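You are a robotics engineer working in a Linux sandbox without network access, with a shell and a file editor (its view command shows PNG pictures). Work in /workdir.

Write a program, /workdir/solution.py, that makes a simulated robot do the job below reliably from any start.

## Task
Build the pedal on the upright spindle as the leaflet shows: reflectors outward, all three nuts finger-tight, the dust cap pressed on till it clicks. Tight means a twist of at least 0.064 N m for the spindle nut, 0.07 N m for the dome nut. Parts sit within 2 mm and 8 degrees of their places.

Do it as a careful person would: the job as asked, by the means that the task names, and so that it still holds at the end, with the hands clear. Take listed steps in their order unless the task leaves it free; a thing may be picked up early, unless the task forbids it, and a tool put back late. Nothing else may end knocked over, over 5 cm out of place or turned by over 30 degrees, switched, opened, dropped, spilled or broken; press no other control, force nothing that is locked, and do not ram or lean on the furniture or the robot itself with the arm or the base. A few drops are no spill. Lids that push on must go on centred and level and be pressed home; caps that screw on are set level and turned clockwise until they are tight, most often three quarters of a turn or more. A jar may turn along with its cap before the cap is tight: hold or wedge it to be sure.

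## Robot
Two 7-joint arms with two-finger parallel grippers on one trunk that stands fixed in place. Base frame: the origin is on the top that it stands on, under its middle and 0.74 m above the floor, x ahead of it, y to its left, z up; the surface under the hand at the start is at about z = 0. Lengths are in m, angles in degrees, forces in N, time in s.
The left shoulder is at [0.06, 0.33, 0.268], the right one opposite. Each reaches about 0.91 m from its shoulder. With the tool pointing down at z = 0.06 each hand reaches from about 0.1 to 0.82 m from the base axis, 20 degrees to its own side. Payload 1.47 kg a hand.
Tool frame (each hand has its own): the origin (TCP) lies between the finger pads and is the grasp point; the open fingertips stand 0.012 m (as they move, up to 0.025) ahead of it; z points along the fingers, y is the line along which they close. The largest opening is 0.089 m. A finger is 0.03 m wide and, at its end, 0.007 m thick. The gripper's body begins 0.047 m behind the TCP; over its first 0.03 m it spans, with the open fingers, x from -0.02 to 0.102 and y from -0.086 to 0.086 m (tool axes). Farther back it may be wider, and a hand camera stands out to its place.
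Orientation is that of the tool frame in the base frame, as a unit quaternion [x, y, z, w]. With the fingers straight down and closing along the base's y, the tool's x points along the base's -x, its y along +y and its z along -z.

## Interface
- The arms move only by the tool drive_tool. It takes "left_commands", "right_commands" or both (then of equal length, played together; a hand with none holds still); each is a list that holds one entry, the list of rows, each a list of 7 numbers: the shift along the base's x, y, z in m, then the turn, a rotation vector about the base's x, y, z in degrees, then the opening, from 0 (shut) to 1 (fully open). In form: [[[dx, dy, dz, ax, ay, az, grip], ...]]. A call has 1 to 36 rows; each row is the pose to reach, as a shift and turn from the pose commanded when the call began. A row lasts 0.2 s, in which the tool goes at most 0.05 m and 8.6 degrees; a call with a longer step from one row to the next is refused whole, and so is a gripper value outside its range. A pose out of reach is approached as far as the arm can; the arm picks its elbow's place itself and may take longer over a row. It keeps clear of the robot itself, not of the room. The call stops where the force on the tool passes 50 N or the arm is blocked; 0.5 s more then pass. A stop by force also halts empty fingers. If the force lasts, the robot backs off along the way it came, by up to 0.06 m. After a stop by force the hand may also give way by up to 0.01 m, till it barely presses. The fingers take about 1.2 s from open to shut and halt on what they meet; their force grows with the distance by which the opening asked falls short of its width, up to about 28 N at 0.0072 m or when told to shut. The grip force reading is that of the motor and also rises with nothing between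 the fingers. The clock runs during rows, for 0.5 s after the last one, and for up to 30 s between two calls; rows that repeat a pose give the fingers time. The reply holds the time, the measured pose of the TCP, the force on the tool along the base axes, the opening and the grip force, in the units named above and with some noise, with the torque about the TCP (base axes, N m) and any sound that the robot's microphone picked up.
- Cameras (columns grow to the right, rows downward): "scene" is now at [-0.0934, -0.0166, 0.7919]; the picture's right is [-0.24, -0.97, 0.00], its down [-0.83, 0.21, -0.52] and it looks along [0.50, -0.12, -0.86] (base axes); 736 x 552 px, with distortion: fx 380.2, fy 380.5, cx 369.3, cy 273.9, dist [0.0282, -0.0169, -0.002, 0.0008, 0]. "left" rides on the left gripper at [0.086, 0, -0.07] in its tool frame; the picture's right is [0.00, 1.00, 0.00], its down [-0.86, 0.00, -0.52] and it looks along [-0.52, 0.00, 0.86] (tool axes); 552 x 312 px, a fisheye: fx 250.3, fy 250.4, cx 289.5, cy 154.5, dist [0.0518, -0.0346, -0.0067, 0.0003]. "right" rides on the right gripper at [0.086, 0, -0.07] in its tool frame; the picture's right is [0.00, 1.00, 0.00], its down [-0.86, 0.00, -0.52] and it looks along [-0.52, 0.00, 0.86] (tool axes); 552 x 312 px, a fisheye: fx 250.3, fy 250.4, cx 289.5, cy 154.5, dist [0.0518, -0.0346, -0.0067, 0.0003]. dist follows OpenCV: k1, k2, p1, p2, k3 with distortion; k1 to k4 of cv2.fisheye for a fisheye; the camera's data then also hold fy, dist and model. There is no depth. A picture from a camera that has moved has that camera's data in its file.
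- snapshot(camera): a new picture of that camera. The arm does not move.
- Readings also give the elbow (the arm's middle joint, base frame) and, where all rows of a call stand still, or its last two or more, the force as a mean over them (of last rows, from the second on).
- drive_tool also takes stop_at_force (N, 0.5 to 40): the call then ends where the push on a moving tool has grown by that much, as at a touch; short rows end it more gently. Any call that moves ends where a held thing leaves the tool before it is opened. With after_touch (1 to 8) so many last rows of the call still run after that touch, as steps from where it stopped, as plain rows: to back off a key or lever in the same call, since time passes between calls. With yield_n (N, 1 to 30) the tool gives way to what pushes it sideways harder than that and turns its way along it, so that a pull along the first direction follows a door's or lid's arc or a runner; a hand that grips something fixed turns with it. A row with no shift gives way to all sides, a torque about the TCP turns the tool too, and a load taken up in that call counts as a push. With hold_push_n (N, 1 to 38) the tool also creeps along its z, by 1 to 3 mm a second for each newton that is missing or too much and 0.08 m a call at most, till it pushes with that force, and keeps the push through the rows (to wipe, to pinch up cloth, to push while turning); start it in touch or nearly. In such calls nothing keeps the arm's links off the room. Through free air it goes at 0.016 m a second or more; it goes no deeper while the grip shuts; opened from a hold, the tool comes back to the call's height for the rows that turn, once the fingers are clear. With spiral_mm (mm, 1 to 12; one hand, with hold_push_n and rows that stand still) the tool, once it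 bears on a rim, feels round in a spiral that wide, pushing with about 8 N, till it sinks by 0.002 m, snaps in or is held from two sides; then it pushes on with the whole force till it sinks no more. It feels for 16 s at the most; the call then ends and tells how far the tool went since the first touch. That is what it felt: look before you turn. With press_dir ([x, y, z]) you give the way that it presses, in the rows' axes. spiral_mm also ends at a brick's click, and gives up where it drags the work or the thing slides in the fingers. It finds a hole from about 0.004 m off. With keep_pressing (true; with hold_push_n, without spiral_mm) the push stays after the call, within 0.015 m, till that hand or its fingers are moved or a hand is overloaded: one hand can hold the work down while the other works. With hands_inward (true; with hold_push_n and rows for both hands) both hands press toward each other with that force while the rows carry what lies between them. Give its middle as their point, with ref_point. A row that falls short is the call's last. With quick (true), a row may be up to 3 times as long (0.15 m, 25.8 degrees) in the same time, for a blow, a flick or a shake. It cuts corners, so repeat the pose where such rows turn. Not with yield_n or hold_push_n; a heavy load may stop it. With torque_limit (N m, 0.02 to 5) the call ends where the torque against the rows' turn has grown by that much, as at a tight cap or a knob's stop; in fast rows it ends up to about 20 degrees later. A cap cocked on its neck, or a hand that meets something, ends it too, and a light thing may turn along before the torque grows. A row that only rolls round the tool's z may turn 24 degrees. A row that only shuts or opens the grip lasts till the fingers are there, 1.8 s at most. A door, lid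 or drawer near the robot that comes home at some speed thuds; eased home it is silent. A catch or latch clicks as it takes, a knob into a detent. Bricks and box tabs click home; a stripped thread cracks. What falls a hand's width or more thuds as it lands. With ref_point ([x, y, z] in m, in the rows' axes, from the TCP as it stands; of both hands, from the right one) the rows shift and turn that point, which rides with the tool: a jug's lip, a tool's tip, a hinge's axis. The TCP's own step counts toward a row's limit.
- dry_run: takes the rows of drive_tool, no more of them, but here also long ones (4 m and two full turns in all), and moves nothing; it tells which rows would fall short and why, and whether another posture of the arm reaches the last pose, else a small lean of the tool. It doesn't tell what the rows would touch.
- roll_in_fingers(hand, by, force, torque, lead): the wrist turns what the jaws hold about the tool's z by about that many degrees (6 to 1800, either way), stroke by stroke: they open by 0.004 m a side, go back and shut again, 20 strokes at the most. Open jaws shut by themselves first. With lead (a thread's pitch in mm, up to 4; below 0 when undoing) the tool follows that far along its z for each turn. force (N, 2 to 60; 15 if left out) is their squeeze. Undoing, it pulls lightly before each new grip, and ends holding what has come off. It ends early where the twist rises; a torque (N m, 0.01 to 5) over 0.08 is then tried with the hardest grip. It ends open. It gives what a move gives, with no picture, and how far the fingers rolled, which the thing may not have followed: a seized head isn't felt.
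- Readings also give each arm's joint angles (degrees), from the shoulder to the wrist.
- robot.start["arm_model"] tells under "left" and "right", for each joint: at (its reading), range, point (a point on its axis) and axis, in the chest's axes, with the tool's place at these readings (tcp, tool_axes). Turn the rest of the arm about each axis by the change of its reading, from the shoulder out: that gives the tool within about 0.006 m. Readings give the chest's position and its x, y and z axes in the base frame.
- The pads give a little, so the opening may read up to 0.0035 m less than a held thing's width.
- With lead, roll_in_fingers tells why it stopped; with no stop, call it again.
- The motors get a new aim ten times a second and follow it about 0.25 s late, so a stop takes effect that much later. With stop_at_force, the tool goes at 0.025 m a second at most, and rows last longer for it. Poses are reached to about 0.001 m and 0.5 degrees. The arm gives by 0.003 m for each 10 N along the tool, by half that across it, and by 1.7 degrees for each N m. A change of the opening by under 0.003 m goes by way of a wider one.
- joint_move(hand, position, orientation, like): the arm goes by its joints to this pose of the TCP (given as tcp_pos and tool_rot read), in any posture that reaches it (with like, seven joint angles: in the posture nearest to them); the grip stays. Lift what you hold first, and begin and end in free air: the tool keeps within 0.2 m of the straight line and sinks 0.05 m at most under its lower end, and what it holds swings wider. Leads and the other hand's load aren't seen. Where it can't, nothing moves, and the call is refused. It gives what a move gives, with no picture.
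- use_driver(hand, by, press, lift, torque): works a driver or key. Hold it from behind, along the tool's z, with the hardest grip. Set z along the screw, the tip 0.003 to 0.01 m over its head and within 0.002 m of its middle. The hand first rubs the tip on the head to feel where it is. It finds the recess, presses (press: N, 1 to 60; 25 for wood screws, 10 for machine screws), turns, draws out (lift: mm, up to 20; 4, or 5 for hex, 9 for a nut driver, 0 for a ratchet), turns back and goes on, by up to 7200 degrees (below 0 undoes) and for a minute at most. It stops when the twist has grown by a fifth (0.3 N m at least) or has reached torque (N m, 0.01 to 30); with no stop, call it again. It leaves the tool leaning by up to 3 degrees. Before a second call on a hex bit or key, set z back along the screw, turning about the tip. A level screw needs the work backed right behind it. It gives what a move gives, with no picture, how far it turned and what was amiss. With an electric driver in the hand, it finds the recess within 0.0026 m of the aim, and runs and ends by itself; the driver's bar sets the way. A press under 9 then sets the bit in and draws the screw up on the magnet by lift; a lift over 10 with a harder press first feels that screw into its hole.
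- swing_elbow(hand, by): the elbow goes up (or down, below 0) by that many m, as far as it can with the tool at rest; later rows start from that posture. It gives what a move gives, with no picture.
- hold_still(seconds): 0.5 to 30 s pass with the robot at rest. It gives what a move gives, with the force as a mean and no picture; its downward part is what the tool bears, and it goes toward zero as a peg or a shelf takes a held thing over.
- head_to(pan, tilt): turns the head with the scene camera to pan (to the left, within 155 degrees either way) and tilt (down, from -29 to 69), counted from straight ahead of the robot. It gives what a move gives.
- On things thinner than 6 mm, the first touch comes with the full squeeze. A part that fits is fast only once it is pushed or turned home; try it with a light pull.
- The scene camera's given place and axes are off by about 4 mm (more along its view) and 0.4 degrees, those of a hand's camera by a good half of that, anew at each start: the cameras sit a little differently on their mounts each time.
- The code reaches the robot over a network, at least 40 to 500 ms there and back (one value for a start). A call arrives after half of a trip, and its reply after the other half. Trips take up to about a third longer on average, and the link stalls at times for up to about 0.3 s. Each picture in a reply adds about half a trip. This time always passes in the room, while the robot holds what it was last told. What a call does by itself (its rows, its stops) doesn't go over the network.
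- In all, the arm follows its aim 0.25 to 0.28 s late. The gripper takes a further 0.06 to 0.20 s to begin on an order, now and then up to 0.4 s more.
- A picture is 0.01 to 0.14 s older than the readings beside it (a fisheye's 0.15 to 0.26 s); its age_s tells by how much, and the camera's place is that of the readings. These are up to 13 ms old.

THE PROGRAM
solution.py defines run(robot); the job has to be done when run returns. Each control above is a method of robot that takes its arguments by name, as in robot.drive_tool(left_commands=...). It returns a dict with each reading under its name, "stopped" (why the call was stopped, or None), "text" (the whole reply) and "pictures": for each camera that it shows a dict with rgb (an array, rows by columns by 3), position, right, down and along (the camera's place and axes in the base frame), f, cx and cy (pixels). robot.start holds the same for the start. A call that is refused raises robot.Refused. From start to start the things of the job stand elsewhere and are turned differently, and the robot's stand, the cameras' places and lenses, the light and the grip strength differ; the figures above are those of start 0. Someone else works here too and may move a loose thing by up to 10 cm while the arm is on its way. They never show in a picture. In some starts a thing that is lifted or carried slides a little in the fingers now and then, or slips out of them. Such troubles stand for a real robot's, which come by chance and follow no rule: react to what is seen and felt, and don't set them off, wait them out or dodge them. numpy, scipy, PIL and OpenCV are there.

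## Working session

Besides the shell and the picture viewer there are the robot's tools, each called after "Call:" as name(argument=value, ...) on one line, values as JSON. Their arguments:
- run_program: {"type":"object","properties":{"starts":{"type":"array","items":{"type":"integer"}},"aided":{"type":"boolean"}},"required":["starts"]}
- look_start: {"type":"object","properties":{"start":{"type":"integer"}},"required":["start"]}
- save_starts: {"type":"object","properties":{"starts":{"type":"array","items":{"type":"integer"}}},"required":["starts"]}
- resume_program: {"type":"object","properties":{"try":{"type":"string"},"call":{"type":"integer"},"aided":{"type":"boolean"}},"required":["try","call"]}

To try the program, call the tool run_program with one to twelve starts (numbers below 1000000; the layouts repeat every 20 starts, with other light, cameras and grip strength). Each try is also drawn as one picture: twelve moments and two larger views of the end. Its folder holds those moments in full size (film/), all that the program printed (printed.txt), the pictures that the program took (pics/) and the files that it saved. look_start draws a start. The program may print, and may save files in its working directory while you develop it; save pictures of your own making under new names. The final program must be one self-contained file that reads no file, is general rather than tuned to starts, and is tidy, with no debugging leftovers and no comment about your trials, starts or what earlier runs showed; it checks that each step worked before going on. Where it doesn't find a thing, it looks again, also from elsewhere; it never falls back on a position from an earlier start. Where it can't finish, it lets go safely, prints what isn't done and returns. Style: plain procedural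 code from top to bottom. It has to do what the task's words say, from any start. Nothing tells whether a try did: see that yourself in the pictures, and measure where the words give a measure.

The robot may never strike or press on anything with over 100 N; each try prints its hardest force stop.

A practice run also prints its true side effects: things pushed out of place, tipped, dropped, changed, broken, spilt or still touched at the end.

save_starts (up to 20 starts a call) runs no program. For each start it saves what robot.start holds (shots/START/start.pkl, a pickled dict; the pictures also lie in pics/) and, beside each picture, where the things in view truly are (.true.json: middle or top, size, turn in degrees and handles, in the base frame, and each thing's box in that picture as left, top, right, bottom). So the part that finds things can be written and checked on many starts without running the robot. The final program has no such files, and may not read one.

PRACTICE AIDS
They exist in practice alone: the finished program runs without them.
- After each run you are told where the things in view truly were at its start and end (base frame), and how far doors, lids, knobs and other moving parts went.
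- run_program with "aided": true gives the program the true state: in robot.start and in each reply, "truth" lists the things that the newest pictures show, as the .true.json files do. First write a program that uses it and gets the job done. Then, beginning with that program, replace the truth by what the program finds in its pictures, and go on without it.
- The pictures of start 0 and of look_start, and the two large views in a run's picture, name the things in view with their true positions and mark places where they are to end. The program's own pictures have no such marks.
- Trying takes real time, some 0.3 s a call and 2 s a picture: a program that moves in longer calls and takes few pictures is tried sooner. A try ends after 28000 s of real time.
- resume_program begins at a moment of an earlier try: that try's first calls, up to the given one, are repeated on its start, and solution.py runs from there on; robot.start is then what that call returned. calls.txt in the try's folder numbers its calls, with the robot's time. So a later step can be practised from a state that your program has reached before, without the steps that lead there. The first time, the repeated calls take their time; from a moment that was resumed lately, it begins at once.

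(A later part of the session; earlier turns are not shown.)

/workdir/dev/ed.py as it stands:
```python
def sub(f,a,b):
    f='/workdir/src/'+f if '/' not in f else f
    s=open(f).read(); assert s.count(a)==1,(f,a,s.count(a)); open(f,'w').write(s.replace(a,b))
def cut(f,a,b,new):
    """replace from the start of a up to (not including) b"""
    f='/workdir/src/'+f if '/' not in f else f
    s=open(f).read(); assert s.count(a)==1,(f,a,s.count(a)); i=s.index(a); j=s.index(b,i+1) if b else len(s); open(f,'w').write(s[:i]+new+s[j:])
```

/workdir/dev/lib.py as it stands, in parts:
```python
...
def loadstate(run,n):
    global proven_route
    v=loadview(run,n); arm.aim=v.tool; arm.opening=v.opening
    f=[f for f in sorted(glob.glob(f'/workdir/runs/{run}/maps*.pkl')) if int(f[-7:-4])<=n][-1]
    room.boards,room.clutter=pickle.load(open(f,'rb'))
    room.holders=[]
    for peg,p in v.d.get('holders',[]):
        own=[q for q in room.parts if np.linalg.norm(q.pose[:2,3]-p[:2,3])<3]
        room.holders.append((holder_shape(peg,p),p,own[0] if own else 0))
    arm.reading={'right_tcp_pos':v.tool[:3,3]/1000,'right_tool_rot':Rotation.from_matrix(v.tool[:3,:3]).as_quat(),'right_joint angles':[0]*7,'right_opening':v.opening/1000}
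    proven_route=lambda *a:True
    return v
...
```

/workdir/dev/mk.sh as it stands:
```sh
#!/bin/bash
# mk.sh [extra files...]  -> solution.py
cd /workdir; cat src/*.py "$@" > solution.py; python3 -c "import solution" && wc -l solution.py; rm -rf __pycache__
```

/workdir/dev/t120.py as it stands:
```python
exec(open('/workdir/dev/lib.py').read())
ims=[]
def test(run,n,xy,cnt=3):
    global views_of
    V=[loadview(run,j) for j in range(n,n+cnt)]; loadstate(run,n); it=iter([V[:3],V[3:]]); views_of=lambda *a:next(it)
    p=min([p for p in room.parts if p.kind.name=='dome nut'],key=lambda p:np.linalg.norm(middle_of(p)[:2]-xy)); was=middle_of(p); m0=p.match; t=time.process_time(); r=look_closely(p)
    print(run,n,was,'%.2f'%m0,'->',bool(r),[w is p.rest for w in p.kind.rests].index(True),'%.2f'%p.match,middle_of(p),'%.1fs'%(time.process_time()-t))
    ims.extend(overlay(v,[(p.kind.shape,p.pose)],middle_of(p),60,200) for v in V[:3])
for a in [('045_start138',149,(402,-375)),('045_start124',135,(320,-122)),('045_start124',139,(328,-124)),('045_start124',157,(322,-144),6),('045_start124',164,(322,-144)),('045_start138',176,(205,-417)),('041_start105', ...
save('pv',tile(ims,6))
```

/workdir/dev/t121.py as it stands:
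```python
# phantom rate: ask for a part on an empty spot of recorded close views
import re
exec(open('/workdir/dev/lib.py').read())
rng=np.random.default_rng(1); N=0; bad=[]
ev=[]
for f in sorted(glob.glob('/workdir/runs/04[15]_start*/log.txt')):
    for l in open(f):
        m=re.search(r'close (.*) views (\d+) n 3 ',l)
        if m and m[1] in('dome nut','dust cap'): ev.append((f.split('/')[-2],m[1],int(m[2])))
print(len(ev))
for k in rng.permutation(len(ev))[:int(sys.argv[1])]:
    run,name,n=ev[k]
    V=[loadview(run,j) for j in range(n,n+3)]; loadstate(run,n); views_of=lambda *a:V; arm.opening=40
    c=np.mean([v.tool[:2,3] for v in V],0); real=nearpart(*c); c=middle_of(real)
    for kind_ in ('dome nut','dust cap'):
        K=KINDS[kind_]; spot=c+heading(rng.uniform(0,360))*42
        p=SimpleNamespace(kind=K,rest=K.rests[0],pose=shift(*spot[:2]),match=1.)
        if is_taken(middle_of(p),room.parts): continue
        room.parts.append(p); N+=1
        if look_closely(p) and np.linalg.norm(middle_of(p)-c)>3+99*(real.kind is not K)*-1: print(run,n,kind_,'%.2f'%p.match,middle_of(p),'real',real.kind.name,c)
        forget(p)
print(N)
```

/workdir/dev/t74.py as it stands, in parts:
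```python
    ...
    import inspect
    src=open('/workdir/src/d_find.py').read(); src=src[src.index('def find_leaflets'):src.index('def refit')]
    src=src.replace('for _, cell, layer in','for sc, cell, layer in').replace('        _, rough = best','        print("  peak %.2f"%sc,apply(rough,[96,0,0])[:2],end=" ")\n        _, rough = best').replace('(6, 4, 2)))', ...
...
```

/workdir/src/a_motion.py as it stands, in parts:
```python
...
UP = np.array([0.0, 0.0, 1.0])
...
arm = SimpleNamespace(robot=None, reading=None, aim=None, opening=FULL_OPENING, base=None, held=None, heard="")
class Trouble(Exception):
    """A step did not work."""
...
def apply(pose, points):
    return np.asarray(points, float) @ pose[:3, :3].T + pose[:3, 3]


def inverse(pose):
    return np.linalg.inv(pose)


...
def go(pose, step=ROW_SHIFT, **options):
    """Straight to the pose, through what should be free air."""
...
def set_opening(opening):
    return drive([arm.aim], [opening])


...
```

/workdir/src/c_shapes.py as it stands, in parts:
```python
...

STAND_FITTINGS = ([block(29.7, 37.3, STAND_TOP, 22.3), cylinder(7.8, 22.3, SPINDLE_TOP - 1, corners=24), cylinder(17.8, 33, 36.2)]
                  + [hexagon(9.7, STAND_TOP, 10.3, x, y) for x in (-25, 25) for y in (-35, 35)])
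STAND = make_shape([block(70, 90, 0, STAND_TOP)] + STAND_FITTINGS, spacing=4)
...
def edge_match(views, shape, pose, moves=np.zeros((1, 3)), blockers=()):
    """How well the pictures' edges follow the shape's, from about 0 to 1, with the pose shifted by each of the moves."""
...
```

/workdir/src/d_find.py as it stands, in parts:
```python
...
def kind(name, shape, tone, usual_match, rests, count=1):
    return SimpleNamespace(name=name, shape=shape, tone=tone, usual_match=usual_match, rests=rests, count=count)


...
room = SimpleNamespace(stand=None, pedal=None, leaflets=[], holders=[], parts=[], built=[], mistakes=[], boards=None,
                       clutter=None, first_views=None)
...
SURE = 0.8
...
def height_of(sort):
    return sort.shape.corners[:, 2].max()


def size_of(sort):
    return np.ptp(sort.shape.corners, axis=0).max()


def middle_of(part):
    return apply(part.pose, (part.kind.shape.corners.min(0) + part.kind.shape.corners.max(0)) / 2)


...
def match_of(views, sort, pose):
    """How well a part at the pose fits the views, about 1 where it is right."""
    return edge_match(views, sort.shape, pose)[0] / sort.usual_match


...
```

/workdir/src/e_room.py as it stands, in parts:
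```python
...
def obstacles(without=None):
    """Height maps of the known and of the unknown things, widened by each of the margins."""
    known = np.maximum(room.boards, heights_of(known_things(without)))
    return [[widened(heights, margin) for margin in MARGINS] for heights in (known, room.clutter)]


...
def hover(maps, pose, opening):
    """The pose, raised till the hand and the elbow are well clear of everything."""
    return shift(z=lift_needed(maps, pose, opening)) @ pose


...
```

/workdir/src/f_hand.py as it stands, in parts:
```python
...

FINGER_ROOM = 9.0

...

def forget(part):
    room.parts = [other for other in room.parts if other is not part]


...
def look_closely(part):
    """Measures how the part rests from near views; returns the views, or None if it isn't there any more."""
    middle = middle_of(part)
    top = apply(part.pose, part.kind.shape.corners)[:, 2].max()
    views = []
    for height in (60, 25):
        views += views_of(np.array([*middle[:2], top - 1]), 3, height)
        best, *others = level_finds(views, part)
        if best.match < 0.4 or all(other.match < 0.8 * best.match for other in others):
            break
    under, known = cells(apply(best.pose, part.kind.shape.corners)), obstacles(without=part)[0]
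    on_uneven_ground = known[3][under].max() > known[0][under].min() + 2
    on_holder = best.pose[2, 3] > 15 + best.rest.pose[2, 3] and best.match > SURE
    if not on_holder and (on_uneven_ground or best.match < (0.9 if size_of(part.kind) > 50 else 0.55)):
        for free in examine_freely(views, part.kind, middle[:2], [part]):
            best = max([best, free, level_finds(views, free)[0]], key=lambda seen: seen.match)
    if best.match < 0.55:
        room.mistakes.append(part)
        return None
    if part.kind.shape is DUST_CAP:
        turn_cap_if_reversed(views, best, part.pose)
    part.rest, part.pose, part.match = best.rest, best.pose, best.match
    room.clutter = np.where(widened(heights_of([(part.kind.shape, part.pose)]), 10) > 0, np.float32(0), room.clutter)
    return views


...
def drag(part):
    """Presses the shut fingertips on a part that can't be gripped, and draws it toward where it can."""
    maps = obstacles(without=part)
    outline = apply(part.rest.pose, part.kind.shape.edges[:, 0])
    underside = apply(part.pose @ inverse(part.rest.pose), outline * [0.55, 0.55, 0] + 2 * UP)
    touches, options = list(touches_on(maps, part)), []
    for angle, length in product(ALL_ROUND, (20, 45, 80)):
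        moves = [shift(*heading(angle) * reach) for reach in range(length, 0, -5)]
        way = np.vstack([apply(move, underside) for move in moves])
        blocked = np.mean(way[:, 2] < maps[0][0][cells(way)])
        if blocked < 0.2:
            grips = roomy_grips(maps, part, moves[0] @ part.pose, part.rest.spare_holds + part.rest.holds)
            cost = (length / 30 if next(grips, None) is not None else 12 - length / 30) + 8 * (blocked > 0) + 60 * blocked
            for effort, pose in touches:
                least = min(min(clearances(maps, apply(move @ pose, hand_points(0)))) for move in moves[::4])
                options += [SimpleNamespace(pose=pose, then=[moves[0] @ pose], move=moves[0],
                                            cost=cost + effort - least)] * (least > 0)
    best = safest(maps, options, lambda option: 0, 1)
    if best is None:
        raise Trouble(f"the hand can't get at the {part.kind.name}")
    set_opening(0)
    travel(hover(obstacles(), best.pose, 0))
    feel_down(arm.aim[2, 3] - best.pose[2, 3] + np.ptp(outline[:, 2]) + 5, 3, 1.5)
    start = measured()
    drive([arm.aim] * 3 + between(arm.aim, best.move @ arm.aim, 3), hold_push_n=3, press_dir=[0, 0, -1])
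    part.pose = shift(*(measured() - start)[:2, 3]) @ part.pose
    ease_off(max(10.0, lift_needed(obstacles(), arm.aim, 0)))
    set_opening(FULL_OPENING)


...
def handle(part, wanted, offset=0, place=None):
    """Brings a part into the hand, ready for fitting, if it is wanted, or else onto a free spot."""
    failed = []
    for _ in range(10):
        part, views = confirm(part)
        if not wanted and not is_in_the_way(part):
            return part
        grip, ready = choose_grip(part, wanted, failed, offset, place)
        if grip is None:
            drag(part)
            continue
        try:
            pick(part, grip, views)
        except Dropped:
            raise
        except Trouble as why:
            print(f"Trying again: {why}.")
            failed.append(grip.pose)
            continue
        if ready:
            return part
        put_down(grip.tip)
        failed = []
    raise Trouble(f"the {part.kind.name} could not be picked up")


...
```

```bash
cd /workdir; export OMP_NUM_THREADS=1 OPENBLAS_NUM_THREADS=1; python3 dev/t92.py > /tmp/t92_old.txt 2>&1 &
cd /workdir; sleep 2; cat > /tmp/e.py <<'E'
exec(open('/workdir/dev/ed.py').read())
sub('c_shapes.py','''STAND_FITTINGS = ([block''','''BOLTS = np.array(list(product((-25, 25), (-35, 35))))
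STAND_FITTINGS = ([block''')
sub('c_shapes.py','for x in (-25, 25) for y in (-35, 35)])','for x, y in BOLTS])')
sub('d_find.py','''    """How well a part at the pose fits the views, about 1 where it is right."""
    return edge_match(views, sort.shape, pose)[0] / sort.usual_match
''','''    """How well a part at the pose fits the views, about 1 where it is right; the stand's bolts don't pass for nuts."""
    middle = apply(inverse(room.stand) @ pose, sort.shape.corners.mean(0))
    if size_of(sort) < 20 and middle[2] < 25 and np.linalg.norm(BOLTS - middle[:2], axis=1).min() < 5:
        return 0.0
    return edge_match(views, sort.shape, pose)[0] / sort.usual_match
''')
sub('f_hand.py','''    """Measures how the part rests from near views; returns the views, or None if it isn't there any more."""
    middle = middle_of(part)
''','''    """Measures how the part rests from near views; returns the views, or None if it isn't there any more.

    A poor fit doesn't count if it lies away from where the part was surely seen.
    """
    if arm.opening < 20:
        go(hover(obstacles(), arm.aim, LOOKING_OPENING))
        set_opening(LOOKING_OPENING)
    middle = middle_of(part)
''')
sub('f_hand.py','''    if best.match < 0.55:
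''','''    elsewhere = part.match > SURE and np.linalg.norm(middle_of(best) - middle) > 0.5 * size_of(part.kind)
    if best.match < (SURE if elsewhere else 0.55):
''')
sub('f_hand.py','FINGER_ROOM = 9.0','FINGER_ROOM, LOOKING_OPENING = 9.0, 32.0')
sub('f_hand.py','''    if best is None:
        raise Trouble(f"the hand can't get at''','''    if best is None:
        forget(part)
        raise Trouble(f"the hand can't get at''')
sub('f_hand.py','''    raise Trouble(f"the {part.kind.name} could not be picked up")''','''    forget(part)
    raise Trouble(f"the {part.kind.name} could not be picked up")''')
E
python3 /tmp/e.py; sed -i 's/^    proven_route=lambda \*a:True$/    proven_route=lambda *a:True; arm.opening=max(arm.opening,32)/' dev/lib.py; python3 dev/t120.py; wait; python3 dev/t92.py > /tmp/t92_new.txt 2>&1 & python3 dev/t121.py 22; wait; diff <(sed 's/ [0-9.]*s$//' /tmp/t92_old.txt) <(sed 's/ [0-9.]*s$//' /tmp/t92_new.txt); cat /tmp/t92_new.txt | cut -c1-150 | sed -n 2,14p
```

```text
045_start138 149 [ 401.76 -375.08    6.54] 1.00 -> False 0 1.00 [ 401.76 -375.08    6.54] 0.6s
045_start124 135 [ 319.86 -122.61    6.54] 1.00 -> False 0 1.00 [ 319.86 -122.61    6.54] 1.1s
045_start124 139 [ 328.8  -124.65   43.46] 1.00 -> True 1 0.85 [ 321.26 -142.74    5.5 ] 1.1s
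045_start124 157 [ 322.28 -144.43    6.54] 1.00 -> True 0 0.86 [ 333.64 -141.17   12.54] 0.6s
045_start124 164 [ 323.   -145.82   12.54] 1.00 -> True 1 0.90 [ 319.7  -146.02    5.5 ] 1.3s
045_start138 176 [ 203.68 -419.05    6.54] 1.00 -> False 0 1.00 [ 203.68 -419.05    6.54] 0.1s
041_start105 175 [ 319.25 -381.21    6.54] 1.00 -> True 0 0.95 [ 320.52 -382.2    16.54] 0.1s
045_start134 126 [ 388.81 -240.32   16.54] 1.00 -> True 0 1.12 [ 388.24 -241.43   16.54] 0.1s
56
045_start129 165 dome nut 0.66 [ 125.65 -520.77    5.5 ] real dust cap [ 132.12 -557.53   10.06]
045_start138 149 dome nut 0.94 [ 357.51 -405.1     6.54] real dome nut [ 401.76 -375.08    6.54]
42
039_start8 50 True 1 0.73 [ 1.28 -0.63 -0.35] 100 [ 0.71 -0.68 -0.19] 4.5s
039_start5 246 True 1 1.76 [-0.04 -0.33  0.5 ] 90 [0.97 0.24 0.  ] 0.2s
039_start5 252 True 1 1.79 [ 0.61 -0.19  0.5 ] 90 [0.49 0.87 0.  ] 0.2s
039_start5 136 True 0 1.16 [0.19 0.08 0.5 ] 0 [ 0. -0.  1.] 0.2s
039_start9 207 True 0 0.98 [-0.26  0.1   0.25] 0 [0. 0. 1.] 0.1s
039_start9 233 True 2 0.78 [ 0.26 -0.27  0.25] 180 [ 0. -0. -1.] 0.2s
039_start9 239 True 1 0.87 [ 0.47 -0.14  0.5 ] 90 [-0.54 -0.84 -0.  ] 0.1s
039_start9 245 True 1 0.92 [ 0.33 -0.29 -0.5 ] 90 [ 0.5   0.87 -0.  ] 0.1s
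039_start9 251 True 2 0.90 [-0.4  -0.12  0.25] 180 [ 0.  0. -1.] 0.3s
040_start9 136 True 2 0.83 [-0.07 -0.32  0.25] 180 [-0. -0. -1.] 0.3s
040_start12 155 True 1 1.81 [ 0.02 -0.22  0.5 ] 90 [ 0.99  0.13 -0.  ] 2.5s
[array([ 395.72, -371.97]), array([ 396.06, -307.88])] 0.2861627441031226
[(0, array([ 387.92, -368.73,   24.  ])), (0, array([ 389.41, -305.34,   24.  ]))] [array([0.11]), array([0.49])]
```

```bash
cd /workdir; export OMP_NUM_THREADS=1 OPENBLAS_NUM_THREADS=1; cat > /tmp/e.py <<'E'
exec(open('/workdir/dev/ed.py').read())
sub('d_find.py','''    middle = apply(inverse(room.stand) @ pose, sort.shape.corners.mean(0))
    if size_of(sort) < 20 and middle[2] < 25 and np.linalg.norm(BOLTS - middle[:2], axis=1).min() < 5:
''','''    middle = apply(inverse(room.stand) @ pose, UP * height_of(sort) / 2)
    if sort.name.endswith("nut") and middle[2] < 25 and np.linalg.norm(BOLTS - middle[:2], axis=1).min() < 7:
''')
E
python3 /tmp/e.py; python3 dev/t120.py & (dev/mk.sh dev/log.py; python3 dev/mock.py | tail -4); wait; grep -h "roll_in" runs/045_start125/log.txt runs/045_start138/log.txt runs/045_start129/log.txt | cut -c1-330
```

```text
2528 solution.py
045_start138 149 [ 401.76 -375.08    6.54] 1.00 -> False 0 1.00 [ 401.76 -375.08    6.54] 0.7s
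045_start124 135 [ 319.86 -122.61    6.54] 1.00 -> False 0 1.00 [ 319.86 -122.61    6.54] 1.1s
045_start124 139 [ 328.8  -124.65   43.46] 1.00 -> False 0 1.00 [ 328.8  -124.65   43.46] 1.1s
045_start124 157 [ 322.28 -144.43    6.54] 1.00 -> True 0 0.86 [ 333.64 -141.17   12.54] 0.6s
045_start124 164 [ 323.   -145.82   12.54] 1.00 -> False 0 1.00 [ 323.   -145.82   12.54] 1.2s
045_start138 176 [ 203.68 -419.05    6.54] 1.00 -> False 0 1.00 [ 203.68 -419.05    6.54] 0.1s
041_start105 175 [ 319.25 -381.21    6.54] 1.00 -> True 0 0.95 [ 320.52 -382.2    16.54] 0.1s
045_start134 126 [ 388.81 -240.32   16.54] 1.00 -> True 0 1.12 [ 388.24 -241.43   16.54] 0.1s
1454 Trying again: the pedal doesn't stay square to the stand.
1457 Not done: dust cap, because the dust cap could not be fitted.
1460 END real 16 cpu 16 elbow 0.40
1460 calls 1460
 445.3     > roll_in_fingers {'by': 1800, 'lead': 1.25, 'force': 15, 'torque': 0.12}  {'fingers rolled': 1160.0, 'strokes': 7} z 152.5 side [0.1 0.4] F [0.3, 0.6, 0.1] T [0.0, 0.0, 0.0] gap 21.5 
 520.7     > roll_in_fingers {'by': 1800, 'lead': 1.25, 'force': 15, 'torque': 0.12} the twist at the wrist rose to the torque asked for {'fingers rolled': 1004.0, 'strokes': 8} z 149.0 side [0.2 0.2] F [0.2, 0.2, 0.6] T [0.0, 0.06, 0.0] gap 20.3 
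 636.8     > roll_in_fingers {'by': 1800, 'lead': 1.25, 'force': 15, 'torque': 0.12}  {'fingers rolled': 970.0, 'strokes': 7} z 154.5 side [ 0.  -0.8] F [-0.7, 0.2, 0.2] T [0.02, 0.03, -0.01] gap 20.2 
 706.4     > roll_in_fingers {'by': 1800, 'lead': 1.25, 'force': 15, 'torque': 0.12}  {'fingers rolled': 1070.0, 'strokes': 7} z 150.9 side [0.1 0.1] F [0.2, 1.1, 0.9] T [0.0, -0.01, 0.01] gap 21.3 
 729.7     > roll_in_fingers {'by': 1800, 'lead': 1.25, 'force': 15, 'torque': 0.12} the twist at the wrist rose to the torque asked for {'fingers rolled': 110.0, 'strokes': 3} z 150.1 side [-0.3  0.1] F [0.1, 0.1, -0.2] T [0.0, 0.02, 0.03] gap 20.3 
 563.5     > roll_in_fingers {'by': 1800, 'lead': 1.25, 'force': 15, 'torque': 0.12}  {'fingers rolled': 1100.0, 'strokes': 7} z 154.0 side [ 0.7 -0.6] F [-0.2, 0.5, 0.4] T [0.01, -0.03, 0.01] gap 21.4 
 639.9     > roll_in_fingers {'by': 1800, 'lead': 1.25, 'force': 15, 'torque': 0.12} the twist at the wrist rose to the torque asked for {'fingers rolled': 1031.0, 'strokes': 8} z 150.2 side [-0.9 -0.1] F [-0.5, 0.1, -0.3] T [-0.01, -0.01, 0.0] gap 20.3 
```

```bash
cd /workdir; rm -rf bak/src_046; cp -r src bak/src_046; dev/mk.sh dev/log.py
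```

```text
2528 solution.py
```

Call:
run_program(starts=[200,201,202,203,204,207,212,215,216,218])

```text
start 200: the program ran to its end; ended at 1669 s after 1088 calls; force stops 0; side effects: none; picture: runs/046_start200/film.png
truly, at the start (base frame, m): large bearing middle [0.286, 0.059, 0.025], turned -90.0 degrees; pedal barrel middle [0.42, 0.025, 0.052], turned -90.0 degrees; small bearing middle [0.286, -0.009, 0.025], turned -90.0 degrees; brass washer middle [0.346, 0.059, 0.023], turned -90.0 degrees; pedal end plate middle [0.295, -0.258, 0.019], turned -87.0 degrees; rubber tread middle [0.486, -0.225, 0.031], turned -55.0 degrees; amber reflector middle [0.35, -0.287, 0.041], turned 3.0 degrees; rubber tread middle [0.453, -0.128, 0.031], turned 159.0 degrees; amber reflector middle [0.347, -0.223, 0.041], turned 3.0 degrees; spindle nut middle [0.346, -0.009, 0.025], turned -90.0 degrees; dust cap middle [0.24, -0.089, 0.01], turned 60.0 degrees; dome nut middle [0.362, -0.359, 0.007], turned 98.0 degrees; shiny twenty-eight-tooth sprocket middle [0.403, 0.16, 0.065], turned -90.0 degrees; peg board middle [0.327, -0.256, 0.012], turned -87.0 degrees; shiny twenty-tooth sprocket middle [0.306, 0.16, 0.049], turned -90.0 degrees; spoke guard middle [0.451, 0.16, 0.077], turned -90.0 degrees
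truly, at the end (base frame, m): large bearing middle [0.348, -0.13, 0.039], turned -123.0 degrees; pedal barrel middle [0.348, -0.13, 0.078], turned -90.0 degrees; small bearing middle [0.348, -0.13, 0.118], turned -124.0 degrees; pedal end plate middle [0.348, -0.13, 0.109], turned -90.0 degrees; rubber tread middle [0.348, -0.159, 0.077], turned -88.0 degrees; amber reflector middle [0.349, -0.168, 0.076], turned 92.0 degrees; rubber tread middle [0.348, -0.101, 0.077], turned 90.0 degrees; amber reflector middle [0.348, -0.093, 0.076], turned 90.0 degrees; dust cap middle [0.348, -0.13, 0.126], turned -14.0 degrees; dome nut middle [0.348, -0.101, 0.117], turned -135.0 degrees; dome nut middle [0.348, -0.159, 0.117], turned -73.0 degrees; peg board middle [0.325, -0.256, 0.012], turned -87.0 degrees; peg board middle [0.357, 0.024, 0.019], turned -91.0 degrees; lockring middle [0.253, 0.45, 0.007], turned -90.0 degrees; axle end cap middle [0.253, 0.37, 0.01], turned -90.0 degrees; leaflet middle [0.63, -0.139, 0.133], turned -92.0 degrees
1664 The pedal is built.
1668 END real 1215 cpu 42 elbow 0.40

start 201: the program ran to its end; ended at 1525 s after 1055 calls; force stops 0; side effects: none; picture: runs/046_start201/film.png
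truly, at the start (base frame, m): large bearing middle [0.328, 0.098, 0.025], turned -92.0 degrees; pedal barrel middle [0.245, -0.034, 0.042], turned 74.0 degrees; small bearing middle [0.325, 0.03, 0.025], turned -92.0 degrees; pedal end plate middle [0.379, -0.254, 0.019], turned -91.0 degrees; rubber tread middle [0.261, -0.206, 0.031], turned -145.0 degrees; amber reflector middle [0.432, -0.286, 0.041], turned -1.0 degrees; rubber tread middle [0.246, -0.15, 0.031], turned 2.0 degrees; amber reflector middle [0.433, -0.222, 0.041], turned -1.0 degrees; spindle nut middle [0.385, 0.028, 0.025], turned -92.0 degrees; dust cap middle [0.269, -0.269, 0.01], turned -115.0 degrees; dome nut middle [0.175, -0.353, 0.007], turned -26.0 degrees; spoke guard middle [0.451, 0.21, 0.077], turned -90.0 degrees; shiny twenty-eight-tooth sprocket middle [0.403, 0.21, 0.065], turned -90.0 degrees; shiny twenty-tooth sprocket middle [0.306, 0.21, 0.049], turned -90.0 degrees; shiny sixteen-tooth sprocket middle [0.354, 0.21, 0.041], turned -90.0 degrees; peg board middle [0.399, 0.061, 0.019], turned -92.0 degrees
truly, at the end (base frame, m): large bearing middle [0.348, -0.08, 0.039], turned -103.0 degrees; pedal barrel middle [0.348, -0.079, 0.078], turned 90.0 degrees; small bearing middle [0.348, -0.08, 0.118], turned -101.0 degrees; pedal end plate middle [0.347, -0.079, 0.109], turned -90.0 degrees; rubber tread middle [0.347, -0.05, 0.077], turned 92.0 degrees; amber reflector middle [0.348, -0.117, 0.076], turned 90.0 degrees; rubber tread middle [0.348, -0.109, 0.077], turned -90.0 degrees; amber reflector middle [0.347, -0.041, 0.076], turned 92.0 degrees; spindle nut middle [0.348, -0.08, 0.126], turned 173.0 degrees; dust cap middle [0.348, -0.079, 0.126], turned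 -173.0 degrees; dome nut middle [0.348, -0.108, 0.117], turned 48.0 degrees; dome nut middle [0.348, -0.05, 0.117], turned 50.0 degrees; peg board middle [0.399, 0.061, 0.019], turned -92.0 degrees; axle end cap middle [0.253, 0.42, 0.01], turned -90.0 degrees; sprocket spacer middle [0.257, 0.332, 0.027], turned -90.0 degrees; lockring middle [0.253, 0.5, 0.007], turned -90.0 degrees
1521 The pedal is built.
1525 END real 1122 cpu 38 elbow 0.38

start 202: the program ran to its end; ended at 2816 s after 2001 calls; force stops 0; side effects: none; picture: runs/046_start202/film.png
truly, at the start (base frame, m): large bearing middle [0.233, -0.06, 0.025], turned -84.0 degrees; pedal barrel middle [0.427, -0.255, 0.042], turned 81.0 degrees; small bearing middle [0.24, -0.128, 0.025], turned -84.0 degrees; brass washer middle [0.293, -0.054, 0.023], turned -84.0 degrees; pedal end plate middle [0.274, -0.386, 0.019], turned -90.0 degrees; rubber tread middle [0.128, -0.441, 0.031], turned 73.0 degrees; amber reflector middle [0.328, -0.418, 0.041], turned 0.0 degrees; rubber tread middle [0.365, -0.265, 0.031], turned -23.0 degrees; amber reflector middle [0.328, -0.354, 0.041], turned 0.0 degrees; spindle nut middle [0.3, -0.122, 0.025], turned -84.0 degrees; dust cap middle [0.125, -0.077, 0.01], turned -81.0 degrees; dome nut middle [0.19, -0.275, 0.007], turned -62.0 degrees; dome nut middle [0.304, -0.263, 0.013], turned 100.0 degrees; spoke guard middle [0.401, 0.06, 0.077], turned -90.0 degrees; peg board middle [0.306, -0.386, 0.012], turned -90.0 degrees; shiny twenty-eight-tooth sprocket middle [0.353, 0.06, 0.065], turned -90.0 degrees
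truly, at the end (base frame, m): large bearing middle [0.298, -0.23, 0.039], turned -103.0 degrees; pedal barrel middle [0.298, -0.229, 0.078], turned 91.0 degrees; small bearing middle [0.298, -0.23, 0.118], turned -101.0 degrees; brass washer middle [0.298, -0.23, 0.122], turned -98.0 degrees; pedal end plate middle [0.298, -0.229, 0.109], turned -90.0 degrees; rubber tread middle [0.298, -0.258, 0.077], turned -88.0 degrees; amber reflector middle [0.298, -0.267, 0.076], turned 93.0 degrees; rubber tread middle [0.298, -0.201, 0.077], turned 91.0 degrees; amber reflector middle [0.298, -0.192, 0.076], turned -89.0 degrees; spindle nut middle [0.298, -0.23, 0.126], turned 110.0 degrees; dust cap middle [0.298, -0.229, 0.126], turned -156.0 degrees; dome nut middle [0.298, -0.2, 0.117], turned 108.0 degrees; dome nut middle [0.298, -0.258, 0.117], turned 169.0 degrees; peg board middle [0.308, -0.087, 0.019], turned -84.0 degrees; peg board middle [0.305, -0.386, 0.012], turned -91.0 degrees; peg board middle [0.303, 0.438, 0.015], turned -90.0 degrees
965 Trying again: the tread finds no way on.
1250 Trying again: the tread finds no way on.
2812 The pedal is built.
2816 END real 2201 cpu 57 elbow 0.35

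start 203: the program ran to its end; ended at 1735 s after 1109 calls; force stops 0; side effects: none; picture: runs/046_start203/film.png
truly, at the start (base frame, m): large bearing middle [0.308, -0.002, 0.025], turned -91.0 degrees; pedal barrel middle [0.286, -0.145, 0.043], turned 6.0 degrees; small bearing middle [0.307, -0.07, 0.025], turned -91.0 degrees; brass washer middle [0.368, -0.004, 0.023], turned -91.0 degrees; pedal end plate middle [0.347, -0.322, 0.019], turned -105.0 degrees; rubber tread middle [0.464, -0.168, 0.031], turned 4.0 degrees; amber reflector middle [0.39, -0.367, 0.041], turned -15.0 degrees; rubber tread middle [0.177, -0.11, 0.031], turned 180.0 degrees; amber reflector middle [0.407, -0.305, 0.041], turned -15.0 degrees; spindle nut middle [0.367, -0.072, 0.025], turned -91.0 degrees; dust cap middle [0.088, -0.081, 0.01], turned -144.0 degrees; dome nut middle [0.435, -0.131, 0.007], turned 126.0 degrees; dome nut middle [0.393, -0.397, 0.017], turned -141.0 degrees; spoke guard middle [0.451, 0.11, 0.077], turned -90.0 degrees; shiny twenty-eight-tooth sprocket middle [0.403, 0.11, 0.065], turned -90.0 degrees; shiny sixteen-tooth sprocket middle [0.354, 0.11, 0.041], turned -90.0 degrees
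truly, at the end (base frame, m): large bearing middle [0.348, -0.18, 0.039], turned -127.0 degrees; pedal barrel middle [0.348, -0.179, 0.078], turned -91.0 degrees; small bearing middle [0.348, -0.18, 0.118], turned -124.0 degrees; brass washer middle [0.348, -0.18, 0.122], turned -119.0 degrees; pedal end plate middle [0.348, -0.179, 0.109], turned -90.0 degrees; rubber tread middle [0.347, -0.208, 0.077], turned -89.0 degrees; amber reflector middle [0.348, -0.217, 0.076], turned 91.0 degrees; rubber tread middle [0.348, -0.15, 0.077], turned 90.0 degrees; amber reflector middle [0.348, -0.141, 0.076], turned 90.0 degrees; spindle nut middle [0.348, -0.18, 0.126], turned -105.0 degrees; dust cap middle [0.348, -0.179, 0.127], turned -173.0 degrees; dome nut middle [0.348, -0.15, 0.117], turned -75.0 degrees; dome nut middle [0.347, -0.208, 0.117], turned -134.0 degrees; peg board middle [0.379, -0.038, 0.019], turned -91.0 degrees; peg board middle [0.377, -0.33, 0.012], turned -105.0 degrees; leaflet middle [0.617, -0.203, 0.133], turned -87.0 degrees
1731 The pedal is built.
1735 END real 1321 cpu 49 elbow 0.37

start 204: the program ran to its end; ended at 1766 s after 1003 calls; force stops 0; side effects: none; picture: runs/046_start204/film.png
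truly, at the start (base frame, m): large bearing middle [0.286, 0.009, 0.025], turned -90.0 degrees; pedal barrel middle [0.421, -0.196, 0.042], turned -92.0 degrees; small bearing middle [0.286, -0.059, 0.025], turned -90.0 degrees; brass washer middle [0.346, 0.009, 0.023], turned -90.0 degrees; pedal end plate middle [0.228, -0.341, 0.019], turned -86.0 degrees; rubber tread middle [0.471, -0.417, 0.031], turned 33.0 degrees; amber reflector middle [0.283, -0.369, 0.041], turned 4.0 degrees; rubber tread middle [0.252, -0.18, 0.031], turned -49.0 degrees; amber reflector middle [0.279, -0.305, 0.041], turned 4.0 degrees; spindle nut middle [0.346, -0.059, 0.025], turned -90.0 degrees; dust cap middle [0.173, -0.103, 0.01], turned 151.0 degrees; dome nut middle [0.319, -0.123, 0.007], turned 27.0 degrees; dome nut middle [0.185, -0.175, 0.007], turned 55.0 degrees; spoke guard middle [0.451, 0.11, 0.077], turned -90.0 degrees; shiny twenty-eight-tooth sprocket middle [0.403, 0.11, 0.065], turned -90.0 degrees; shiny sixteen-tooth sprocket middle [0.354, 0.11, 0.041], turned -90.0 degrees
truly, at the end (base frame, m): large bearing middle [0.348, -0.18, 0.039], turned -95.0 degrees; pedal barrel middle [0.348, -0.18, 0.078], turned -89.0 degrees; small bearing middle [0.348, -0.18, 0.118], turned -124.0 degrees; brass washer middle [0.348, -0.18, 0.122], turned -114.0 degrees; pedal end plate middle [0.348, -0.18, 0.109], turned -90.0 degrees; rubber tread middle [0.349, -0.209, 0.077], turned -90.0 degrees; amber reflector middle [0.347, -0.142, 0.076], turned 92.0 degrees; rubber tread middle [0.348, -0.151, 0.077], turned 92.0 degrees; amber reflector middle [0.349, -0.217, 0.076], turned 90.0 degrees; dust cap middle [0.348, -0.18, 0.126], turned 105.0 degrees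; dome nut middle [0.348, -0.151, 0.117], turned 48.0 degrees; dome nut middle [0.349, -0.209, 0.117], turned -73.0 degrees; leaflet middle [0.596, -0.171, 0.133], turned -92.0 degrees; peg board middle [0.358, -0.025, 0.019], turned -90.0 degrees; lockring middle [0.253, 0.4, 0.007], turned -90.0 degrees; peg board middle [0.259, -0.339, 0.012], turned -86.0 degrees
1761 The pedal is built.
1766 END real 1180 cpu 44 elbow 0.26

start 207: the program ran to its end; ended at 2283 s after 1422 calls; force stops 0; side effects: none; picture: runs/046_start207/film.png
truly, at the start (base frame, m): large bearing middle [0.237, 0.024, 0.025], turned -85.0 degrees; pedal barrel middle [0.113, -0.132, 0.042], turned 2.0 degrees; small bearing middle [0.243, -0.044, 0.025], turned -85.0 degrees; brass washer middle [0.297, 0.028, 0.023], turned -85.0 degrees; pedal end plate middle [0.226, -0.303, 0.019], turned -83.0 degrees; rubber tread middle [0.204, -0.421, 0.012], turned -157.0 degrees; amber reflector middle [0.283, -0.329, 0.041], turned 7.0 degrees; rubber tread middle [0.404, -0.28, 0.031], turned -59.0 degrees; amber reflector middle [0.276, -0.265, 0.041], turned 7.0 degrees; spindle nut middle [0.302, -0.039, 0.025], turned -85.0 degrees; dust cap middle [0.403, -0.197, 0.01], turned -25.0 degrees; dome nut middle [0.223, -0.175, 0.007], turned 36.0 degrees; dome nut middle [0.472, -0.385, 0.007], turned 134.0 degrees; leaflet middle [0.568, -0.117, 0.133], turned -93.0 degrees; spoke guard middle [0.401, 0.16, 0.077], turned -90.0 degrees; leaflet middle [0.397, -0.66, 0.133], turned -90.0 degrees
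truly, at the end (base frame, m): large bearing middle [0.298, -0.13, 0.039], turned -106.0 degrees; pedal barrel middle [0.298, -0.13, 0.078], turned -90.0 degrees; small bearing middle [0.298, -0.13, 0.118], turned -99.0 degrees; brass washer middle [0.298, -0.129, 0.122], turned -91.0 degrees; pedal end plate middle [0.298, -0.129, 0.109], turned -90.0 degrees; rubber tread middle [0.298, -0.101, 0.077], turned 93.0 degrees; amber reflector middle [0.299, -0.166, 0.076], turned 91.0 degrees; rubber tread middle [0.298, -0.158, 0.077], turned -89.0 degrees; amber reflector middle [0.297, -0.092, 0.076], turned 93.0 degrees; spindle nut middle [0.298, -0.13, 0.126], turned -148.0 degrees; dust cap middle [0.298, -0.129, 0.127], turned 22.0 degrees; dome nut middle [0.298, -0.101, 0.117], turned -19.0 degrees; dome nut middle [0.298, -0.159, 0.117], turned -19.0 degrees; peg board middle [0.312, -0.004, 0.019], turned -85.0 degrees; leaflet middle [0.568, -0.117, 0.133], turned -93.0 degrees; lockring middle [0.203, 0.45, 0.007], turned -90.0 degrees
1567 Trying again: the dome nut is not where it was.
1617 Trying again: the dome nut is not where it was.
2278 The pedal is built.
2283 END real 1679 cpu 54 elbow 0.23

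start 212: the program ran to its end; ended at 3161 s after 2146 calls; force stops 0; side effects: none; picture: runs/046_start212/film.png
truly, at the start (base frame, m): large bearing middle [0.286, 0.009, 0.025], turned -90.0 degrees; pedal barrel middle [0.158, -0.063, 0.042], turned 132.0 degrees; small bearing middle [0.286, -0.059, 0.025], turned -90.0 degrees; brass washer middle [0.346, 0.009, 0.023], turned -90.0 degrees; pedal end plate middle [0.342, -0.34, 0.019], turned -90.0 degrees; rubber tread middle [0.177, -0.261, 0.031], turned 90.0 degrees; amber reflector middle [0.396, -0.372, 0.041], turned 0.0 degrees; rubber tread middle [0.287, -0.448, 0.031], turned -154.0 degrees; amber reflector middle [0.396, -0.308, 0.041], turned 0.0 degrees; spindle nut middle [0.346, -0.059, 0.025], turned -90.0 degrees; dust cap middle [0.195, -0.14, 0.01], turned 86.0 degrees; dome nut middle [0.194, -0.207, 0.007], turned 44.0 degrees; dome nut middle [0.25, -0.19, 0.007], turned -24.0 degrees; shiny twenty-eight-tooth sprocket middle [0.403, 0.11, 0.065], turned -90.0 degrees; spoke guard middle [0.451, 0.11, 0.077], turned -90.0 degrees; shiny twenty-tooth sprocket middle [0.306, 0.11, 0.049], turned -90.0 degrees
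truly, at the end (base frame, m): large bearing middle [0.348, -0.18, 0.039], turned -101.0 degrees; pedal barrel middle [0.348, -0.179, 0.078], turned 90.0 degrees; small bearing middle [0.348, -0.18, 0.118], turned -124.0 degrees; pedal end plate middle [0.348, -0.179, 0.109], turned -90.0 degrees; rubber tread middle [0.348, -0.208, 0.077], turned -90.0 degrees; amber reflector middle [0.348, -0.216, 0.076], turned 90.0 degrees; rubber tread middle [0.348, -0.15, 0.077], turned 91.0 degrees; amber reflector middle [0.348, -0.141, 0.076], turned 91.0 degrees; dust cap middle [0.348, -0.179, 0.127], turned -6.0 degrees; dome nut middle [0.348, -0.208, 0.117], turned -16.0 degrees; dome nut middle [0.348, -0.15, 0.117], turned -17.0 degrees; leaflet middle [0.59, -0.215, 0.133], turned -89.0 degrees; peg board middle [0.358, -0.025, 0.019], turned -90.0 degrees; peg board middle [0.371, -0.34, 0.012], turned -91.0 degrees; lockring middle [0.253, 0.4, 0.007], turned -90.0 degrees; peg board middle [0.353, 0.488, 0.015], turned -90.0 degrees
947 Trying again: the reflector slipped out of the fingers.
1503 Trying again: the dome nut slipped out of the fingers.
1938 Trying again: the hand can't get at the dome nut.
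2474 Trying again: the hand can't get at the dome nut.
2685 Trying again: the dome nut is not where it was.
2779 Trying again: a finger met something beside the dome nut.
3156 The pedal is built.
3161 END real 2008 cpu 139 elbow 0.26

start 215: the program ran to its end; ended at 2181 s after 1267 calls; force stops 0; side effects: none; picture: runs/046_start215/film.png
truly, at the start (base frame, m): large bearing middle [0.286, 0.109, 0.025], turned -90.0 degrees; pedal barrel middle [0.45, -0.059, 0.042], turned 79.0 degrees; small bearing middle [0.286, 0.041, 0.025], turned -90.0 degrees; brass washer middle [0.346, 0.109, 0.023], turned -90.0 degrees; pedal end plate middle [0.227, -0.254, 0.019], turned -70.0 degrees; rubber tread middle [0.42, -0.263, 0.031], turned 137.0 degrees; amber reflector middle [0.289, -0.266, 0.041], turned 20.0 degrees; rubber tread middle [0.41, -0.355, 0.031], turned 154.0 degrees; amber reflector middle [0.267, -0.206, 0.041], turned 20.0 degrees; spindle nut middle [0.346, 0.041, 0.025], turned -90.0 degrees; dust cap middle [0.157, 0.031, 0.01], turned 78.0 degrees; dome nut middle [0.374, -0.028, 0.006], turned -4.0 degrees; dome nut middle [0.502, -0.059, 0.007], turned 104.0 degrees; spoke guard middle [0.451, 0.21, 0.077], turned -90.0 degrees; shiny twenty-eight-tooth sprocket middle [0.403, 0.21, 0.065], turned -90.0 degrees; shiny twenty-tooth sprocket middle [0.306, 0.21, 0.049], turned -90.0 degrees
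truly, at the end (base frame, m): large bearing middle [0.348, -0.08, 0.039], turned -57.0 degrees; pedal barrel middle [0.348, -0.079, 0.078], turned 89.0 degrees; small bearing middle [0.348, -0.08, 0.118], turned -101.0 degrees; brass washer middle [0.348, -0.08, 0.122], turned -114.0 degrees; pedal end plate middle [0.348, -0.08, 0.109], turned 90.0 degrees; rubber tread middle [0.349, -0.05, 0.077], turned 88.0 degrees; amber reflector middle [0.348, -0.117, 0.076], turned 88.0 degrees; rubber tread middle [0.348, -0.108, 0.077], turned -92.0 degrees; amber reflector middle [0.349, -0.042, 0.076], turned 87.0 degrees; spindle nut middle [0.348, -0.08, 0.126], turned -105.0 degrees; dust cap middle [0.348, -0.079, 0.126], turned 131.0 degrees; dome nut middle [0.349, -0.05, 0.119], turned 12.0 degrees; dome nut middle [0.348, -0.108, 0.117], turned -72.0 degrees; peg board middle [0.358, 0.075, 0.019], turned -90.0 degrees; axle end cap middle [0.253, 0.42, 0.01], turned -90.0 degrees; sprocket spacer middle [0.257, 0.332, 0.027], turned -90.0 degrees
2176 The pedal is built.
2181 END real 1428 cpu 49 elbow 0.36

start 216: the program ran to its end; ended at 1722 s after 1150 calls; force stops 0; side effects: none; picture: runs/046_start216/film.png
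truly, at the start (base frame, m): large bearing middle [0.236, 0.059, 0.025], turned -90.0 degrees; pedal barrel middle [0.33, -0.117, 0.048], turned -76.0 degrees; small bearing middle [0.236, -0.009, 0.025], turned -90.0 degrees; brass washer middle [0.296, 0.059, 0.023], turned -90.0 degrees; pedal end plate middle [0.29, -0.315, 0.019], turned -108.0 degrees; rubber tread middle [0.155, -0.152, 0.031], turned -50.0 degrees; amber reflector middle [0.331, -0.362, 0.041], turned -18.0 degrees; rubber tread middle [0.087, -0.073, 0.031], turned -116.0 degrees; amber reflector middle [0.351, -0.301, 0.041], turned -18.0 degrees; spindle nut middle [0.296, -0.009, 0.025], turned -90.0 degrees; dust cap middle [0.2, -0.101, 0.01], turned -96.0 degrees; dome nut middle [0.43, -0.299, 0.017], turned 114.0 degrees; dome nut middle [0.419, -0.089, 0.007], turned -58.0 degrees; spoke guard middle [0.401, 0.16, 0.077], turned -90.0 degrees; shiny twenty-eight-tooth sprocket middle [0.353, 0.16, 0.065], turned -90.0 degrees; shiny sixteen-tooth sprocket middle [0.304, 0.16, 0.041], turned -90.0 degrees
truly, at the end (base frame, m): large bearing middle [0.298, -0.129, 0.039], turned -99.0 degrees; pedal barrel middle [0.298, -0.13, 0.078], turned -90.0 degrees; small bearing middle [0.298, -0.13, 0.118], turned -125.0 degrees; brass washer middle [0.298, -0.13, 0.122], turned -105.0 degrees; pedal end plate middle [0.298, -0.129, 0.109], turned -90.0 degrees; rubber tread middle [0.298, -0.1, 0.077], turned 91.0 degrees; amber reflector middle [0.298, -0.092, 0.076], turned 91.0 degrees; rubber tread middle [0.298, -0.158, 0.077], turned -90.0 degrees; amber reflector middle [0.298, -0.166, 0.076], turned 91.0 degrees; spindle nut middle [0.298, -0.13, 0.126], turned -105.0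 degrees; dust cap middle [0.298, -0.129, 0.127], turned -45.0 degrees; dome nut middle [0.298, -0.159, 0.117], turned 44.0 degrees; dome nut middle [0.298, -0.101, 0.117], turned -74.0 degrees; peg board middle [0.308, 0.025, 0.019], turned -90.0 degrees; leaflet middle [0.564, -0.128, 0.133], turned -93.0 degrees; lockring middle [0.203, 0.45, 0.007], turned -90.0 degrees
1718 The pedal is built.
1722 END real 1253 cpu 50 elbow 0.40

start 218: the program ran to its end; ended at 2125 s after 1300 calls; force stops 0; side effects: none; picture: runs/046_start218/film.png
truly, at the start (base frame, m): large bearing middle [0.167, 0.053, 0.025], turned -94.0 degrees; pedal barrel middle [0.202, -0.138, 0.042], turned -96.0 degrees; small bearing middle [0.162, -0.015, 0.025], turned -94.0 degrees; brass washer middle [0.227, 0.049, 0.023], turned -94.0 degrees; pedal end plate middle [0.235, -0.284, 0.019], turned -100.0 degrees; rubber tread middle [0.265, -0.14, 0.037], turned -177.0 degrees; amber reflector middle [0.283, -0.325, 0.041], turned -10.0 degrees; rubber tread middle [0.369, -0.148, 0.031], turned 72.0 degrees; amber reflector middle [0.294, -0.262, 0.041], turned -10.0 degrees; spindle nut middle [0.222, -0.019, 0.025], turned -94.0 degrees; dust cap middle [0.061, -0.077, 0.01], turned 18.0 degrees; dome nut middle [0.203, -0.42, 0.007], turned -90.0 degrees; leaflet middle [0.397, -0.66, 0.133], turned -90.0 degrees; spoke guard middle [0.401, 0.16, 0.077], turned -90.0 degrees; shiny twenty-eight-tooth sprocket middle [0.353, 0.16, 0.065], turned -90.0 degrees; white seal middle [0.134, -0.505, 0.019], turned -90.0 degrees
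truly, at the end (base frame, m): large bearing middle [0.298, -0.13, 0.039], turned -110.0 degrees; pedal barrel middle [0.298, -0.129, 0.078], turned -90.0 degrees; small bearing middle [0.298, -0.13, 0.118], turned -125.0 degrees; brass washer middle [0.298, -0.13, 0.122], turned -124.0 degrees; pedal end plate middle [0.298, -0.129, 0.109], turned 90.0 degrees; rubber tread middle [0.298, -0.158, 0.077], turned -88.0 degrees; amber reflector middle [0.299, -0.166, 0.076], turned 92.0 degrees; rubber tread middle [0.298, -0.1, 0.077], turned 89.0 degrees; amber reflector middle [0.298, -0.092, 0.076], turned 89.0 degrees; dust cap middle [0.298, -0.129, 0.127], turned -50.0 degrees; dome nut middle [0.298, -0.1, 0.117], turned -22.0 degrees; dome nut middle [0.298, -0.158, 0.117], turned -78.0 degrees; peg board middle [0.236, 0.014, 0.019], turned -94.0 degrees; peg board middle [0.264, -0.29, 0.012], turned -100.0 degrees; lockring middle [0.203, 0.45, 0.007], turned -90.0 degrees; axle end cap middle [0.203, 0.37, 0.01], turned -90.0 degrees
2120 The pedal is built.
2125 END real 1610 cpu 44 elbow 0.36
```

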